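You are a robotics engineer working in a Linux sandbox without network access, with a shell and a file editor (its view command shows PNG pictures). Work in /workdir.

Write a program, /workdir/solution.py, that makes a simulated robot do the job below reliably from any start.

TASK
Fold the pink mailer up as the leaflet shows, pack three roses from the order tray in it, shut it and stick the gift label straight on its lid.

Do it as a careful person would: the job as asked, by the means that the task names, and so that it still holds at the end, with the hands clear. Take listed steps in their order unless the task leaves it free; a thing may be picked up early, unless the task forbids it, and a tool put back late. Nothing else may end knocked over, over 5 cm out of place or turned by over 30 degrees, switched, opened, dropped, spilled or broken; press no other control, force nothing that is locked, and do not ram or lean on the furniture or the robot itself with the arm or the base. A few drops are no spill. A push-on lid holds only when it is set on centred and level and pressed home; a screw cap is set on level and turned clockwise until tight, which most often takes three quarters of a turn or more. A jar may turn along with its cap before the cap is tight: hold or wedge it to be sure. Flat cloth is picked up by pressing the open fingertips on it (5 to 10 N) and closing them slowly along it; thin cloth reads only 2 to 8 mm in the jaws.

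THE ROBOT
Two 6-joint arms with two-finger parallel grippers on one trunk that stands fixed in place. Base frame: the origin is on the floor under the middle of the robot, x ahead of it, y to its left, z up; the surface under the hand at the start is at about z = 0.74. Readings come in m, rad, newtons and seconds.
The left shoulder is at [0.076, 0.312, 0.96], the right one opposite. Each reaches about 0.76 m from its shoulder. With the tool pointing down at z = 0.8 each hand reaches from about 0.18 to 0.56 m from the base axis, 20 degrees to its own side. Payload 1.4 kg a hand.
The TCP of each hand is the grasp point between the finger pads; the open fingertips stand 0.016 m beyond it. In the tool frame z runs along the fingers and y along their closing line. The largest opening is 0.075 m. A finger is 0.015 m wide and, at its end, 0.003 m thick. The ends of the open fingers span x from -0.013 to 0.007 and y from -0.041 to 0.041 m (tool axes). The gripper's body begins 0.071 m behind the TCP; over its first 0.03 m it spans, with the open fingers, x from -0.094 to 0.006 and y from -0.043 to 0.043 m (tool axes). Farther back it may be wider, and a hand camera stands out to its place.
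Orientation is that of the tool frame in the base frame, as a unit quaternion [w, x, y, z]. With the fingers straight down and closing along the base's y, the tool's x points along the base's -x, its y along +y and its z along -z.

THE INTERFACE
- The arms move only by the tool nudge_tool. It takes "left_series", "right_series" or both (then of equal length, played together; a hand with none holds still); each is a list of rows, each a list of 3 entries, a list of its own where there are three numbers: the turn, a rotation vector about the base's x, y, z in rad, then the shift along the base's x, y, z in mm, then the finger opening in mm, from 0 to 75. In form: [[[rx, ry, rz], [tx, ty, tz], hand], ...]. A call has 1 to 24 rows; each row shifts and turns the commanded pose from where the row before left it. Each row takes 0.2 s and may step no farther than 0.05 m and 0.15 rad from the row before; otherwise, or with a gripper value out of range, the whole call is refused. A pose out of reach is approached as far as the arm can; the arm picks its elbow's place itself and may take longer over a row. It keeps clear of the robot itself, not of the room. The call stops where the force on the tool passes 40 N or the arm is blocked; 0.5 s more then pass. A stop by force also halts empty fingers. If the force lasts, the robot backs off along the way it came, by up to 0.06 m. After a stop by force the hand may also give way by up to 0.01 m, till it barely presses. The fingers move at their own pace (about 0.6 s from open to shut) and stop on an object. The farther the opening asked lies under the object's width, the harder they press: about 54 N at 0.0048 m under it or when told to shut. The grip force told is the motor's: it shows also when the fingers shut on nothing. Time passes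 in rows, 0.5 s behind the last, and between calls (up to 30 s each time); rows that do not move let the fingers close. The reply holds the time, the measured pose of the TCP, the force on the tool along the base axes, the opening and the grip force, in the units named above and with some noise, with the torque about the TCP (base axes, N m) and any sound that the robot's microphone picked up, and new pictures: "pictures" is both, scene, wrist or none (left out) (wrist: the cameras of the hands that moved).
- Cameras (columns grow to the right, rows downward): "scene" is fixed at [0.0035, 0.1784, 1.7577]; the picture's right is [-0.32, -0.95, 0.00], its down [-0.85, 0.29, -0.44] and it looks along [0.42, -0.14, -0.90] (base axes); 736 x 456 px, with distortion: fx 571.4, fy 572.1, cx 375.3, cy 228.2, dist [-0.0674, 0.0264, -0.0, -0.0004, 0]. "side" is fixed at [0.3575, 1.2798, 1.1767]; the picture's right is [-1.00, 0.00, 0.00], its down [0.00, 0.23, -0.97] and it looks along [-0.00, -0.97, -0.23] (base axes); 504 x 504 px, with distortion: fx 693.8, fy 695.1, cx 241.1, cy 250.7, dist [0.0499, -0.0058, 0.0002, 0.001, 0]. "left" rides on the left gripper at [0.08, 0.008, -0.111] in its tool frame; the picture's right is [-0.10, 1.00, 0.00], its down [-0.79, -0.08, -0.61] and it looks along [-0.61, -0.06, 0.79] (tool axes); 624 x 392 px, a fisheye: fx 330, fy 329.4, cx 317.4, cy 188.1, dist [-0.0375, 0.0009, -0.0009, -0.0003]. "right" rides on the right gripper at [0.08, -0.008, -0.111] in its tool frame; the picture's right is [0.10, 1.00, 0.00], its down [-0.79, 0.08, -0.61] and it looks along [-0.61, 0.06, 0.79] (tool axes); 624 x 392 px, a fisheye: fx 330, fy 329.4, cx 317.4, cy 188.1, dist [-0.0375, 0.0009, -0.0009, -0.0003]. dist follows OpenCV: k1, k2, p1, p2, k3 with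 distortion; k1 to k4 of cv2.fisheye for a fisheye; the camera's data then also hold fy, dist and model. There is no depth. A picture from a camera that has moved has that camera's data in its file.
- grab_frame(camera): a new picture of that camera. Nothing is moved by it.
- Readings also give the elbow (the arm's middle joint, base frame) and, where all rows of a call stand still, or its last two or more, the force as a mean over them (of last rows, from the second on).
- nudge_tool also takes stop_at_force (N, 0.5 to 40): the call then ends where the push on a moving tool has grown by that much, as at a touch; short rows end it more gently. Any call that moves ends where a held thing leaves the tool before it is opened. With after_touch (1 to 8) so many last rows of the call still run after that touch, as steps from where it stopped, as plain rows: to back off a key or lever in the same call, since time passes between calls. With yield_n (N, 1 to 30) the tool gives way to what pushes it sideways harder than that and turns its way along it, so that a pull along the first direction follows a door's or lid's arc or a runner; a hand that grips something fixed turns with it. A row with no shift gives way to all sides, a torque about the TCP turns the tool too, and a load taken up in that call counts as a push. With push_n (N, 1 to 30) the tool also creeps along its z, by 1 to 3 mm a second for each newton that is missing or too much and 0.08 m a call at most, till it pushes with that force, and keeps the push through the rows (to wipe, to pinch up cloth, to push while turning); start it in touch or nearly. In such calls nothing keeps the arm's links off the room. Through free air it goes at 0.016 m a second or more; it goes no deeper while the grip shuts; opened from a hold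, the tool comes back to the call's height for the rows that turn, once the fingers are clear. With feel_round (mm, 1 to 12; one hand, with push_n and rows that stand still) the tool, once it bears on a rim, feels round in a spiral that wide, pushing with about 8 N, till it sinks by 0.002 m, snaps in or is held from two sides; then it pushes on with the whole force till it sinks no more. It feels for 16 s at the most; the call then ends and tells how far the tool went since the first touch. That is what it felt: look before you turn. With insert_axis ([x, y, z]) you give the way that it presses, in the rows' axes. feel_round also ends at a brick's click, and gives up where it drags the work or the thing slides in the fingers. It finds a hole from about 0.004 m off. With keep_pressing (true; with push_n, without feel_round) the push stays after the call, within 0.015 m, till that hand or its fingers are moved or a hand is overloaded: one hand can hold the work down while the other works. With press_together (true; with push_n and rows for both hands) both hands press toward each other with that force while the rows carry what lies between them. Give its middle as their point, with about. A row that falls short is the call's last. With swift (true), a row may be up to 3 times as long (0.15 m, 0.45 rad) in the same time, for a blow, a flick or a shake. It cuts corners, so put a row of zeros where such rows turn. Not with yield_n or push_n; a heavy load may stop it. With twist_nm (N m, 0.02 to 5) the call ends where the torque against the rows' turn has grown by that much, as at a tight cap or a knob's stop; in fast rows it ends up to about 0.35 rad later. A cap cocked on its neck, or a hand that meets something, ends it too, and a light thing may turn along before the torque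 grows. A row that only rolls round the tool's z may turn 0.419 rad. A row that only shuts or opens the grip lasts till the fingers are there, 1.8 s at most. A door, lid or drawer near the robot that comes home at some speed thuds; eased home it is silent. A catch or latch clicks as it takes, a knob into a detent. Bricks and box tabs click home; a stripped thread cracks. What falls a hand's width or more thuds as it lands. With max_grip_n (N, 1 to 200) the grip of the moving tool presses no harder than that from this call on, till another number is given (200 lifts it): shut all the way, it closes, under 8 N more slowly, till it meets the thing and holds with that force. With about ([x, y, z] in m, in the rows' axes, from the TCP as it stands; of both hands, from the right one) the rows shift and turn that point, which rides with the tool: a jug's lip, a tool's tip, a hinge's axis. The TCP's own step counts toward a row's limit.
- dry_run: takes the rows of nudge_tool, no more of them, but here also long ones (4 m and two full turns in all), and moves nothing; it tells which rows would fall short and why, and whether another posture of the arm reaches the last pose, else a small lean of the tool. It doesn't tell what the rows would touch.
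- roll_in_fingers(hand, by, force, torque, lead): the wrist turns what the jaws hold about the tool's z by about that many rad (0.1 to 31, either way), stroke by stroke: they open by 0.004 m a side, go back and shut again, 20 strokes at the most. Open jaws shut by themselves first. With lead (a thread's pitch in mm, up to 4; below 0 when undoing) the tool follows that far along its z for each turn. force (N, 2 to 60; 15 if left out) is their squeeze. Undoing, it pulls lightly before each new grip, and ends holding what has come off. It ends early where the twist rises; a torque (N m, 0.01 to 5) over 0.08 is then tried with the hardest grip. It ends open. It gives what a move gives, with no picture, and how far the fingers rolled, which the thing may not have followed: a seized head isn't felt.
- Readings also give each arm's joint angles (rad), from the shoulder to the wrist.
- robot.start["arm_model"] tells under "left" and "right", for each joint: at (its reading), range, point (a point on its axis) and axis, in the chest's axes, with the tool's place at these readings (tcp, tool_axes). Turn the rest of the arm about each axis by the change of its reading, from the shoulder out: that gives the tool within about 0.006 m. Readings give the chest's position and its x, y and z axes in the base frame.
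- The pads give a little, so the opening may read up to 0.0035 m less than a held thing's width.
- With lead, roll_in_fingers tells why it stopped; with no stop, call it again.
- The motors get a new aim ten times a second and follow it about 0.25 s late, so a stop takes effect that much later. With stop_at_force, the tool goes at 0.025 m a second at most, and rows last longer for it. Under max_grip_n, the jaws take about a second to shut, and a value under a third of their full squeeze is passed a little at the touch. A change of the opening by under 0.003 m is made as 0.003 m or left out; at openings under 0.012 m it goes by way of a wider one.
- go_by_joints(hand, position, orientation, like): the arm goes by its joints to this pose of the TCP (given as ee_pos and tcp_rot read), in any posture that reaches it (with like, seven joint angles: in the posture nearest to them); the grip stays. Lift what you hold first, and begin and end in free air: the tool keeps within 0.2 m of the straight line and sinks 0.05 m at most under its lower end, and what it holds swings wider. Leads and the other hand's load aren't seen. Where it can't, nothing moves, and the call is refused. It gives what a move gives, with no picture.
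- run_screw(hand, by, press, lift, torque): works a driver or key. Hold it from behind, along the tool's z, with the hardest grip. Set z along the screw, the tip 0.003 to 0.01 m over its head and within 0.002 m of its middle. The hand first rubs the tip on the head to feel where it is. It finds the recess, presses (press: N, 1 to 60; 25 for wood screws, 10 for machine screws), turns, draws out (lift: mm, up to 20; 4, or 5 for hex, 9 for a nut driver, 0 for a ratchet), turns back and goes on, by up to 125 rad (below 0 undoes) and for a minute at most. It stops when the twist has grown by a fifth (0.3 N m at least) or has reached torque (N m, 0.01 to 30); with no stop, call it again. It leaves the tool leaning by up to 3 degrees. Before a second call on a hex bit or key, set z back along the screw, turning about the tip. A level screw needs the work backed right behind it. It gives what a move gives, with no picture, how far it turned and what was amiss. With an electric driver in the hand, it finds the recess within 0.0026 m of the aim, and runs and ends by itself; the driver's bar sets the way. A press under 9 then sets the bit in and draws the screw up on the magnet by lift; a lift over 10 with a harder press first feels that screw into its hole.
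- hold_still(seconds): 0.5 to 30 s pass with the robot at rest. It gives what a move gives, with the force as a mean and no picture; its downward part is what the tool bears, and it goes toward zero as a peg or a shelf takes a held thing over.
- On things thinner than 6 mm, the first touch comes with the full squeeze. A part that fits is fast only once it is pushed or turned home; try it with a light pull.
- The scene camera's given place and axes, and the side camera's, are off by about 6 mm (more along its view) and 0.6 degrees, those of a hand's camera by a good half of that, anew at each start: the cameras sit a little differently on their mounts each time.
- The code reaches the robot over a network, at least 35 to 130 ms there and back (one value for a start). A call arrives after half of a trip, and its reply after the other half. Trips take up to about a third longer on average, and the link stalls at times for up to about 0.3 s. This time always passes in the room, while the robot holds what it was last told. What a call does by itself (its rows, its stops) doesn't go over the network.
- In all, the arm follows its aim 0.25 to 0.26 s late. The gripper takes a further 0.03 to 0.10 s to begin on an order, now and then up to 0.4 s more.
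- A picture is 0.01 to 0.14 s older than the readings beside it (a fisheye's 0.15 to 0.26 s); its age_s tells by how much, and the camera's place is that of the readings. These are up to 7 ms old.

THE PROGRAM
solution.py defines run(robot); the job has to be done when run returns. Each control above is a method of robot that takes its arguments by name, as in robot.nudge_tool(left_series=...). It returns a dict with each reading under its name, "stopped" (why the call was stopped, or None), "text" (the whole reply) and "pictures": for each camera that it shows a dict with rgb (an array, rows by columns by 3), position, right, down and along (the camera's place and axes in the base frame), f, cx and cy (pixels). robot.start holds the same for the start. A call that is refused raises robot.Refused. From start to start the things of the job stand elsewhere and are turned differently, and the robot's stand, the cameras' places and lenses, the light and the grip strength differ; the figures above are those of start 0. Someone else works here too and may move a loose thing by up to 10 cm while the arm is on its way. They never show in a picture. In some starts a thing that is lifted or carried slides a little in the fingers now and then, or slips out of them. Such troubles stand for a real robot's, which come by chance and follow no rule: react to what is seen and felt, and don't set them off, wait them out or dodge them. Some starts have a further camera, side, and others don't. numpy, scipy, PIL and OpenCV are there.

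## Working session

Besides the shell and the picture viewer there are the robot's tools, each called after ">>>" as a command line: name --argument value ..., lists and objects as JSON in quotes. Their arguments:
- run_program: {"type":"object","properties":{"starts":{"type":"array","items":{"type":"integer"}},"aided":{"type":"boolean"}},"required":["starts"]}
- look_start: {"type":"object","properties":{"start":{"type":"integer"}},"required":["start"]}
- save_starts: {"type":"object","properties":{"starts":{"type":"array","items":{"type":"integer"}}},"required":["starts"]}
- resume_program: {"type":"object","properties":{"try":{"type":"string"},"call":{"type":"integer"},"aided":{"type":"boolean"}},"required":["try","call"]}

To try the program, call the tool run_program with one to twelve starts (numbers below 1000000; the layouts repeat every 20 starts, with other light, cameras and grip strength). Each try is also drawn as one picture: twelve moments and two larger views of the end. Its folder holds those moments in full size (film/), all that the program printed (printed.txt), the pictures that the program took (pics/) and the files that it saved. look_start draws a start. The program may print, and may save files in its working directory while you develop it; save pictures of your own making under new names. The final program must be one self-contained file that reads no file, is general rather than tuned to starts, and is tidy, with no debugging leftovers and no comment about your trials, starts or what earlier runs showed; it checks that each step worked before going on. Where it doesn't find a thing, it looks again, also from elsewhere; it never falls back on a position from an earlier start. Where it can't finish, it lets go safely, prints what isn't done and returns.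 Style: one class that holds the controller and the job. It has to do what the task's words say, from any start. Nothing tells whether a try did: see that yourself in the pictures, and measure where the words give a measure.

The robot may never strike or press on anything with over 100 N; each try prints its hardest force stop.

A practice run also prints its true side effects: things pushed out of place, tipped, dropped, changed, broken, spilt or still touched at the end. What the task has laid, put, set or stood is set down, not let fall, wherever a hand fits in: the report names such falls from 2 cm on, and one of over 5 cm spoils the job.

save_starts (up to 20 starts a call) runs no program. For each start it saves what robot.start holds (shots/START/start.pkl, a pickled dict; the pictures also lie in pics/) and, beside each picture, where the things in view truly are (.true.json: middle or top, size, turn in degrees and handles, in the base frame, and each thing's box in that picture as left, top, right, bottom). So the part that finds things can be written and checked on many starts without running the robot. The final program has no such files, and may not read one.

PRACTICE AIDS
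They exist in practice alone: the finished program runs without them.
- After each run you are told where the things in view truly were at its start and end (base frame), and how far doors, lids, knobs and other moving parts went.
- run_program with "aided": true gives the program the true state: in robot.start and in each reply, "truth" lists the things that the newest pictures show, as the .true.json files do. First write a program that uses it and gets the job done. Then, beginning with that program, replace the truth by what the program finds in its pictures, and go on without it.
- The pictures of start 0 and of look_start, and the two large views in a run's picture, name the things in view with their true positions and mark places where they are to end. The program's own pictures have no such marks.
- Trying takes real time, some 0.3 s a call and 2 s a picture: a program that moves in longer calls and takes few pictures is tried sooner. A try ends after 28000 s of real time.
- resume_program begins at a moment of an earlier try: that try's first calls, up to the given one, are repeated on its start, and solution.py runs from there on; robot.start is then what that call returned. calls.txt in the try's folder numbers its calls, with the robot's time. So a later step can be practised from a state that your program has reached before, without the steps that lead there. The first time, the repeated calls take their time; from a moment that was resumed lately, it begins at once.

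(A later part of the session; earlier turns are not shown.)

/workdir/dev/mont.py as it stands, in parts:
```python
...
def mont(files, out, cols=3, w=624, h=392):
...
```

View /workdir/tmp/a.png

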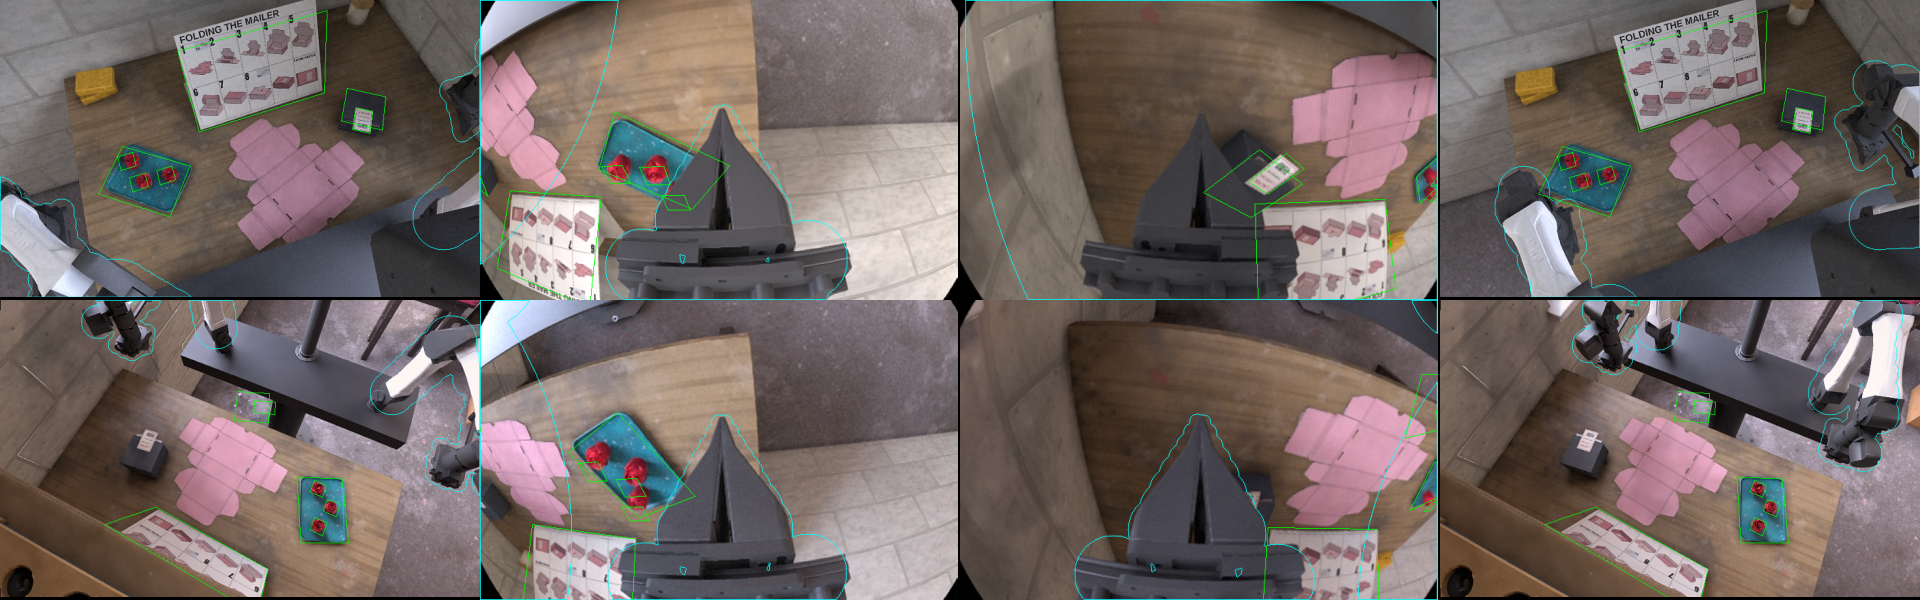

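```bash
cd /workdir && for f in 17 24 25 27 28; do echo "--- x$f"; tail -n +3 exp/x$f.py | grep -v "def go\|if not s.go"; done
```

```text
--- x17
        h = LEFT; o = RIGHT; W = ('wall', BACK)
        hold = s.way[o]; s.sync()
        def w(z, gap=0, f=0, turn=(90, -15, 15), speed=15): return s.at(h, (-5, 85, z), turn, gap, (0, 0, -f), speed=speed)
        go(h, w(80, 45, turn=(0, -33, 0)), w(85), w(66), max_grip_n=200)
        for f in (1, 3, 6, 10, 15, 22): go(h, w(61, f=f, speed=4), tag='press%d' % f)
        go(h, w(62), w(90), s.aside(h)); s.snap('side')
--- x24
            k['pictures'] = 'wrist' if 'tag' in k else 'none'
        def w(h, z, gap, f=0, speed=25, u=-22): return s.at(h, (u, 85, z), (0, -38, 0), gap, (0, 0, -f), speed=speed)
        def free(h):
            go(h, w(h, 38, 0)); go(h, w(h, 38, 26), w(h, 38, 26), w(h, 85, 26, u=-40), s.at(h, (-40, 125, 90), (20, -30, 25)), s.at(h, (0, 100, 80), (75, -15, 30)), s.at(h, (0, 87, 68), (75, -15, 30), speed=12))
            c = np.zeros(3); p = np.array([0, 86, 68.])
            for _ in range(2):
                c += (p - s.tip(h)) * [0, 1, 0]; go(h, s.at(h, p + c, (75, -15, 30)), tag='servo')
            p = p + c - [0, 0, 7]
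            go(h, s.at(h, p, (75, -15, 30), speed=4), s.at(h, p, (75, -15, 30), force=(0, 0, -12), speed=4), tag='press')
        s.sync(); free(LEFT); h = RIGHT; s.snap('side'); s.sync(); l = s.fold['lid']; t = s.fold['tuck']
        def lid(a, push=0., off=2, r=88, speed=8):
            c, sn = s.unit(a)
            return s.at(h, s.spot('lid', (111.3 + r, 8, -off), {'lid': a}), (-90, np.interp(a, (0, 60), (22, 0)), 30), 0, push * (np.array([-c, 0, -sn]) + .8 * np.array([sn, 0, -c]) * (a < 45)), speed=speed)
        go(h, s.at(h, (110, 150, 190), (-45, 15, 30)), s.at(h, (115, 20, 170), (-90, 22, 30)), lid(l, off=25, speed=25), lid(l, off=4))
        for a, p in ((5, 1), (20, 1.2), (40, 1), (60, .7), (78, .5)):
            go(h, lid(a, p), tag='lid%d' % a)
        go(h, s.way[h], hold=10); go(h, lid(50), lid(35), tag='up'); s.snap('side'); s.sync(); l = s.fold['lid']; t = s.fold['tuck']
        if l < 25: return
        def R(lid, tuck, gap, push=0., off=1., radius=27, speed=6, lean=-15):
            p, q = s.spot('tuck', [(215.5 + radius, 8, -off), (215.5 + radius, 8, 1 - off)], {'lid': lid, 'tuck': tuck})
            return s.at(h, p, (-90, lean, 30), gap, (q - p) * push, -1, speed)
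        go(h, R(l, t, 60, off=40, speed=20), R(l, t, 60, off=6, speed=12))
        for a in ((l, t, 60, .3), (l, 85, 60, .6), (l + 3, 100, 60, .8), (52, 113, 60, 1), (62, 113, 60, 1), (68, 113, 60, 1), (74, 110, 60, 1)):
            go(h, R(*a), tag=str(np.round(a).tolist())); s.snap('side')
--- x25
            k['pictures'] = 'wrist' if 'tag' in k else 'none'
        h = RIGHT
        def R(lid, tuck, gap=50, off=1., radius=25, speed=6, lean=-15):
            p, q = s.spot('tuck', [(215.5 + radius, 8, -off), (215.5 + radius, 8, 1 - off)], {'lid': lid, 'tuck': tuck})
            return s.at(h, p, (-90, lean, 30), gap, (q - p) * (tuck - 65) / 25, -1, speed)
        for a in ((44, 110), (50, 115), (58, 115), (66, 115), (72, 112)):
            go(h, R(*a), tag=str(np.round(a).tolist()))
        s.snap('side')
        def L(a, lean, push=0., r=60, gap=50, off=1):
            return s.at(h, s.spot('lid', (111.3 + r, 8, -off), {'lid': a}), (-90, lean, 30), gap, (0, 0, -push), 1, 6)
        go(h, L(75, 10, 1.5, gap=60), tag='roll'); s.snap('side'); go(h, L(82, 10, 2, gap=60), tag='82'); go(h, L(90, 10, 4, gap=60), tag='90'); s.snap('side')
        go(h, L(90, 10, 10, gap=60), hold=10, tag='push'); go(h, L(90, 10, gap=60), L(90, 10, gap=60, off=50), tag='off'); s.snap('side')
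        s.reply = s.robot.hold_still(seconds=5); s.snap('side')
--- x27
        t = s.things['gift label']; f = s.things['label feeder']
        return f"L={s.to_mailer(np.array(t['centre'])).round().tolist()} {t['yaw'] + 90 - np.degrees(s.yaw):.0f} tilt {t['tilt']} {t['size']} {t['foot_top_z']} F={f['centre']}"
    def exp(s):
            k['pictures'] = 'wrist' if 'tag' in k else 'none'
        h = RIGHT; s.box = (np.array([.402, .023, .74]), np.radians(-4))
        def G(u, z, gap=0, lean=60, speed=10):
            return s.turned(s.at(h, (u, 0, z), (90, 0, 25), gap, speed=speed), 1, -lean, (u, 0, z))
        go(h, s.at(h, (-60, 0, 70), (45, -25, 10), 30), G(-70, 25, 24, speed=25), G(-24, -1, 24), tag='straddle'); s.snap('side')
        go(h, G(-24, -1), hold=5, max_grip_n=30, tag='grip'); s.snap('side')
        for u, z in ((-23, 8), (-21, 17), (-17, 28), (-12, 45), (-12, 80)):
            go(h, G(u, z, speed=4), tag='peel'); s.snap('side')
        s.origin, s.yaw = s.box
        go(h, G(-25, 130, speed=25), tag='over'); s.snap('side')
--- x28
        t = s.things['gift label']; f = s.things['label feeder']
        return f"L={s.to_mailer(np.array(t['centre'])).round().tolist()} {t['yaw'] + 90 - np.degrees(s.yaw):.0f} tilt {t['tilt']} {t['size']} {t['foot_top_z']} F={f['centre']}"
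    def exp(s):
            k['pictures'] = 'wrist' if 'tag' in k else 'none'
        h = RIGHT; s.box = (np.array([.402, .023, .74]), np.radians(-4))
        def G(u, z, gap=0, lean=60, speed=10):
            return s.turned(s.at(h, (u, 0, z), (90, 0, 25), gap, speed=speed), 1, -lean, (u, 0, z))
        o = LEFT
        def P(u, v, z, f=0, gap=24, speed=15): return s.at(o, (u, v, z), (0, 5, 20), gap, (0, 0, -f), speed=speed)
        go(h, G(-13, 100), G(-13, 93, speed=4), tag='touch'); go(h, G(-18, 80, speed=4), G(-21, 69, speed=4), tag='lay'); s.snap('side')
        go(o, P(20, 120, 130, speed=30), P(22, 0, 90), tag='near'); go(o, P(22, 0, 64), P(22, 0, 63, 6, speed=4), hold=3, tag='press'); s.snap('side')
        go(h, G(-21, 71, 12), hold=3, tag='open'); s.snap('side')
        go(h, G(-33, 74, 12, speed=3), tag='draw'); s.snap('side');  go(h, G(-48, 76, 12, speed=3), tag='draw'); s.snap('side')
        go(h, G(-60, 100, 12), s.at(h, (-60, 150, 150), (45, -30, 25)), s.aside(h), tag='away'); s.snap('side')
        go(o, P(22, 0, 64), P(22, 0, 90), tag='up'); s.snap('side')
        for u in (0, -15, -30): go(o, P(u, 0, 80), P(u, 0, 64), P(u, 0, 63, 6, speed=4), P(u, 0, 63, 6), P(u, 0, 63, 6), P(u, 0, 64), P(u, 0, 80), tag='dab')
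        go(o, P(0, 0, 120, gap=75), tag='see'); s.snap('side'); go(o, s.aside(o))
```

```bash
cd /workdir && for f in 12; do echo "--- x$f"; tail -n +3 exp/x$f.py | grep -v "def go\|if not s.go"; done; grep -l "tip35" runs/*/log.txt; grep -l "^off" runs/*/log.txt; for r in $(grep -l "tip35" runs/*/log.txt | tail -1) $(grep -l "^off" runs/*/log.txt | tail -1); do echo $r; cut -c1-170 $r | grep -v "near()"; done
```

```text
--- x12
        h = LEFT; o = RIGHT; W = ('wall', BACK)
        s.sync()
        def w(z, gap, f=0, u=-12): return s.at(h, (u, 85, z), (0, -25, 0), gap, (0, 0, -f), 0, 5)
        go(h, w(14, 0)); go(h, w(14, 12), hold=2, tag='loose')
        for g in (4, 8, 14):
            go(h, w(42, 12), tag='up'); go(h, w(42, 0), hold=6, max_grip_n=g, tag='grip%d' % g)
            go(h, w(40, 0, 1.5 * g), w(15, 0, 1.5 * g), tag='slide'); go(h, w(s.tip(h)[2], 0)); go(h, w(s.tip(h)[2], 12), hold=2, tag='loose')
runs/042_start5/log.txt
runs/043_start5/log.txt
runs/044_start5/log.txt
runs/043_start5/log.txt
24 back r [12,-203,181] d=[2,2,1] F=[4,-1,0] g=0.0 bw=99 fw=2 lbe=-43 rbe=-77 riw=1
25 near(liw:-1) l [11,173,118] d=[1,3,-5] F=[0,-1,-2] g=0.0 bw=100 fw=0
28 tip80 r [83,0,188] d=[1,0,0] F=[-6,0,-2] g=0.0 box=(4,-1,0,2) bw=82 l=0 lbe=-40 rbe=-37
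29 tip65 r [132,-1,175] d=[2,-1,1] F=[-6,-1,-2] g=0.0 box=(9,-1,1,17) rbe=-36
30 tip50 r [175,0,148] d=[2,0,-1] F=[-6,-1,0] g=0.0 box=(20,-1,1,32) l=-1 lbe=-39 rbe=-34
31 tip35 r [208,-1,113] d=[2,-1,0] F=[-6,-1,0] g=0.0 box=(36,-1,0,49) lbe=-37 rbe=-33
32 tip25 r [225,-1,84] d=[1,-1,-1] F=[-9,-1,1] g=0.0 box=(53,-1,0,63) lbe=-36 rbe=-31
34 straddle r [-7,-49,116] d=[-1,-2,-3] F=[-2,-3,0] g=60.0 box=(68,-1,0,75) bw=83
35 grip r [-4,-48,118] d=[2,0,-1] F=[-1,-2,1] g=0.0 
36 down r [-76,-70,5] d=[-22,-23,-20] F=[-3,0,1] g=0.0 
37 near(lbe:-4 llw:4) l [45,144,2] d=[-33,31,-22] F=[1,5,3] g=0.0 box=(0,0,0,75) l=0 lbe=-35
38 ear l [4,104,15] d=[-16,13,-12] F=[3,4,0] g=0.0 box=(0,-32,4,78) bw=86 lbe=-34 liw=-10 low=-11 lwt=-11 row=2
39 ear l [4,89,12] d=[-16,10,-15] F=[3,1,-2] g=0.0 box=(19,-29,2,90) bw=101 lbe=-23 low=-38 row=1
40 ear l [13,80,16] d=[-11,10,-12] F=[1,2,1] g=0.0 box=(31,-29,0,89) bw=104 l=1 liw=-4 low=-55 lwt=-5 row=-1
41 ear l [22,76,16] d=[-8,16,-12] F=[-4,4,2] g=0.0 box=(38,-28,-1,88) bw=105 lbe=-24 liw=-2 low=-66 lwt=-2
42 ear l [37,73,17] d=[-2,18,-11] F=[-3,5,3] g=0.0 box=(52,-30,-1,87) bw=108 lbe=-26 liw=-1 low=-70 lwt=-1 row=-4
43 ear l [38,73,17] d=[-1,18,-11] F=[-3,6,2] g=0.0 low=-71 row=-5
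44 ear l [38,72,16] d=[-1,18,-12] F=[-4,5,2] g=0.0 box=(52,-31,-1,87) lbe=-25
45 ear out l [12,203,180] d=[2,-2,0] F=[-7,0,-2] g=0.0 box=(25,-30,0,76) bw=92 low=-39 lwt=-2 riw=-2 row=-1 rwt=-2
runs/044_start5/log.txt
35 snap side 
off [28.232 -1.344 26.84 ] 75 {('wall', -1): 0.0, ('ear', -1, -1): 0.0, ('outer', -1): 0.0, ('top', -1): 1.3, ('inner', -1): 1.3, ('wall', 1): 82.6, ('ear', 1, -1): -30.7
36 straddle r [20,-50,156] d=[0,-2,0] F=[0,-1,1] g=60.0 box=(47,-4,1,85) bw=92 rbe=-29
37 grip r [21,-48,156] d=[1,-1,1] F=[0,-1,1] g=2.4 box=(42,-3,0,76) bw=86 fw=-1 rbe=-28
38 down r [-57,-48,30] d=[-3,0,5] F=[-5,-3,19] g=2.4 box=(-6,-4,1,0) bw=84 fw=90 l=0 rbe=-18 row=1
39 snap side 
[ 0.398 -0.08   0.74 ] -0.03541801562544642
```

```bash
cd /workdir && python3 - <<'E'
import sys,glob; sys.path.append('dev'); from mont import mont
f=sorted(glob.glob('runs/044_start5/pics/*side.png'))+sorted(glob.glob('runs/044_start5/pics/*right.png'))[:1]; print(f); mont(f[-3:],'tmp/a.png',3,504,504)
E
for r in 051 052 053; do grep -h "class Exp" -A0 runs/$r*/solution.py >/dev/null; echo $r; cut -c1-150 runs/$r*/log.txt | grep -v "near()" | head -40; done
```

```text
['runs/044_start5/pics/053_side.png', 'runs/044_start5/pics/058_side.png', 'runs/044_start5/pics/051_right.png']
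051
95 near(tk:4 lfe:6 low:6 lwt:4 liw:6 llw:8) l [-11,87,64] d=[-6,2,-2] F=[0,0,2] g=0.0 box=(0,0,0,0) liw=103 lwt=76
96 press1 l [-12,87,60] d=[-7,2,-1] F=[-1,1,4] g=0.0 bw=89 l=4 liw=101 lwt=78
97 press3 l [-12,87,60] d=[-7,2,-1] F=[-1,0,7] g=0.0 liw=100 lwt=79
   !! ['heard: click, click']
98 press6 l [-12,87,59] d=[-7,2,-2] F=[0,1,10] g=0.0 lwt=80
99 press10 l [-14,86,58] d=[-9,1,-3] F=[-1,1,15] g=0.0 
100 press15 l [-15,86,57] d=[-10,1,-4] F=[-2,0,18] g=0.0 
101 press22 l [-19,86,52] d=[-14,1,-9] F=[0,-1,23] g=0.0 
102 near(lfe:1 lbe:9 low:1 lwt:0 liw:2) l [10,204,178] d=[0,-1,-2] F=[-5,0,-2] g=0.0 bw=91 l=0
103 snap side 
052
104 shift r [-75,45,30] d=[4,0,4] F=[-3,-4,6] g=2.4 box=(-19,90,0,1)
105 open r [-76,45,26] d=[2,0,-1] F=[-1,-1,-3] g=30.3 box=(-19,90,0,0)
106 snap side 
108 near(fw:9) r [11,-205,179] d=[1,0,-1] F=[-5,0,-2] g=0.0 box=(0,0,0,0)
110 near(lfe:6 low:8 lwt:3 liw:2) l [-24,27,60] d=[30,-20,35] F=[-4,5,14] g=36.9 box=(37,-52,-2,0)
111 grip l [-11,23,63] d=[44,-24,38] F=[0,2,11] g=0.0 box=(39,-54,-2,0) fw=89 liw=99 lwt=81
112 push l [-12,23,62] d=[43,-24,37] F=[0,2,17] g=0.0 liw=92 lwt=88
113 snap side 
114 near(rbe:6) r [77,-105,21] d=[-2,-3,-6] F=[5,-1,-1] g=0.0 box=(0,0,0,0) bw=89 l=4 liw=90 lwt=90 row=0
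115 ear r [16,-98,23] d=[-9,-3,-5] F=[3,-1,-2] g=0.0 bw=91 l=0 liw=89 lwt=91 rbe=81
116 ear r [24,-69,20] d=[-8,-4,-8] F=[0,-1,2] g=0.0 lwt=92 rbe=126
117 ear r [37,-65,20] d=[-3,-7,-8] F=[-3,-2,2] g=0.0 box=(1,0,1,0) liw=88 rbe=142
118 ear out r [12,-203,180] d=[2,2,0] F=[-5,1,-2] g=0.0 box=(2,1,2,0) liw=87 lwt=93
119 near(rfe:-5) r [-75,-116,29] d=[-2,-7,2] F=[-4,-5,3] g=0.0 bw=93 l=-5 liw=86 lwt=94 rbe=80 rfe=1
120 ear r [-28,-94,26] d=[-4,-3,-2] F=[4,1,-2] g=0.0 box=(-11,45,14,0) bw=91 fw=88 l=-3 liw=85 lwt=95 rfe=15
121 ear r [-32,-65,28] d=[0,-1,0] F=[-3,-1,1] g=0.0 box=(-60,90,16,0) bw=93 rfe=14
122 ear r [-50,-60,24] d=[-9,-1,-3] F=[0,0,-1] g=0.0 bw=90
123 ear out r [14,-207,179] d=[4,-2,-1] F=[-5,1,-2] g=0.0 l=-2 lwt=94
125 tilt l [-42,34,23] d=[-10,13,-10] F=[2,-3,-2] g=0.0 box=(-10,8,-2,1)
126 under r [-14,-201,10] d=[-2,2,0] F=[1,-1,1] g=0.0 
127 level r [-15,-195,12] d=[-3,7,0] F=[2,0,-2] g=0.0 box=(-9,10,-3,0)
127 level l [-48,42,6] d=[-15,24,-19] F=[-1,1,2] g=0.0 
129 roll10 r [-13,-72,99] d=[-1,3,-1] F=[-3,-3,0] g=0.0 l=-3
130 roll14 r [-24,-47,56] d=[-12,-1,-12] F=[-3,-4,1] g=56.3 
131 roll15 r [-31,-64,26] d=[-19,-14,-19] F=[-3,-3,1] g=56.3 
132 roll16 r [-29,-73,4] d=[-17,-21,-16] F=[0,0,3] g=56.3 box=(-9,10,-4,0)
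133 roll19 r [-21,-79,8] d=[-9,-9,-12] F=[2,4,-2] g=30.3 box=(-8,5,-3,0)
134 roll23 r [-21,-91,10] d=[-9,-6,-10] F=[3,2,-2] g=0.0 
135 hold r [-21,-91,10] d=[-9,-6,-10] F=[2,2,-1] g=0.0 
136 open r [-15,-87,16] d=[-3,-2,-4] F=[3,3,-2] g=25.0 
053
106 grip l [-10,86,25] d=[-5,1,-3] F=[1,0,2] g=8.7 box=(1,1,0,1) l=3
107 open r [-58,-44,24] d=[2,0,-1] F=[-2,-1,1] g=30.3 
109 near(fw:9) r [12,-205,179] d=[2,0,-1] F=[-5,0,-1] g=0.0 l=0
110 push l [-10,84,25] d=[-5,-1,-3] F=[2,0,9] g=8.7 
111 near(rbe:6) r [79,-105,23] d=[0,-3,-4] F=[7,0,-2] g=0.0 box=(0,0,0,1) bw=92
112 ear r [16,-98,22] d=[-9,-4,-6] F=[2,-1,-3] g=0.0 fw=86 rbe=79
113 ear r [26,-70,20] d=[-6,-5,-8] F=[1,-1,3] g=0.0 box=(1,0,0,1) bw=91 l=2 rbe=124
114 ear r [40,-66,18] d=[-1,-8,-10] F=[-2,-3,2] g=0.0 box=(2,1,0,1) l=1 rbe=143
115 ear out r [13,-204,180] d=[3,1,0] F=[-5,1,-1] g=0.0 box=(2,1,1,1) fw=87 l=0 rbe=81
116 near(rfe:-5) r [-77,-118,29] d=[-3,-9,2] F=[-3,-5,4] g=0.0 box=(1,1,0,1) l=2
117 ear r [-33,-101,23] d=[-8,-10,-6] F=[0,-1,2] g=0.0 box=(2,2,1,1) bw=93 rfe=53
118 ear r [-32,-82,22] d=[1,-18,-6] F=[-2,-7,1] g=0.0 box=(1,2,0,1) bw=90 l=3 rfe=125
119 ear r [-39,-70,24] d=[2,-12,-5] F=[-1,-4,3] g=0.0 box=(-2,2,-1,0) bw=89 rfe=166
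120 ear out r [12,-207,179] d=[2,-2,-1] F=[-4,1,-1] g=0.0 bw=91 l=0 rfe=94
122 tilt l [-11,89,25] d=[-6,4,-4] F=[1,-3,0] g=8.7 box=(-1,2,0,6)
123 under r [-15,-201,9] d=[-3,2,-1] F=[0,0,2] g=0.0 
124 level r [-12,-199,13] d=[0,3,1] F=[1,-2,-4] g=0.0 box=(0,1,0,0) l=1 riw=5 row=10 rwt=5
124 level l [-11,84,24] d=[-7,2,-4] F=[-3,2,8] g=8.7 
126 roll10 r [-9,-77,101] d=[3,-2,0] F=[-3,-5,1] g=0.0 box=(1,2,1,0) l=-3 riw=8 row=90 rwt=10
127 roll14 r [-11,-39,68] d=[1,7,0] F=[-2,-3,2] g=55.9 bw=90 fw=88 l=-2 rbe=90 riw=13 rwt=73
128 roll15 r [-12,-48,43] d=[0,2,-2] F=[-1,-3,4] g=55.9 rbe=89 rfe=95 riw=45 row=86 rwt=80
129 roll16 r [-17,-59,14] d=[-5,-7,-6] F=[0,1,5] g=55.9 rfe=89 riw=60 row=89 rwt=98
130 roll19 r [-17,-65,15] d=[-5,5,-5] F=[2,5,-1] g=29.8 box=(1,-3,1,0) bw=88 riw=62
131 roll23 r [-16,-83,15] d=[-4,2,-5] F=[2,3,0] g=8.3 box=(2,-2,1,0) fw=86 rbe=90 rfe=90 riw=107 row=90 rwt=73
132 hold r [-16,-83,15] d=[-4,2,-5] F=[2,2,0] g=8.3 
133 open r [-16,-88,15] d=[-4,-3,-5] F=[1,1,-2] g=25.3 riw=104 rwt=75
```

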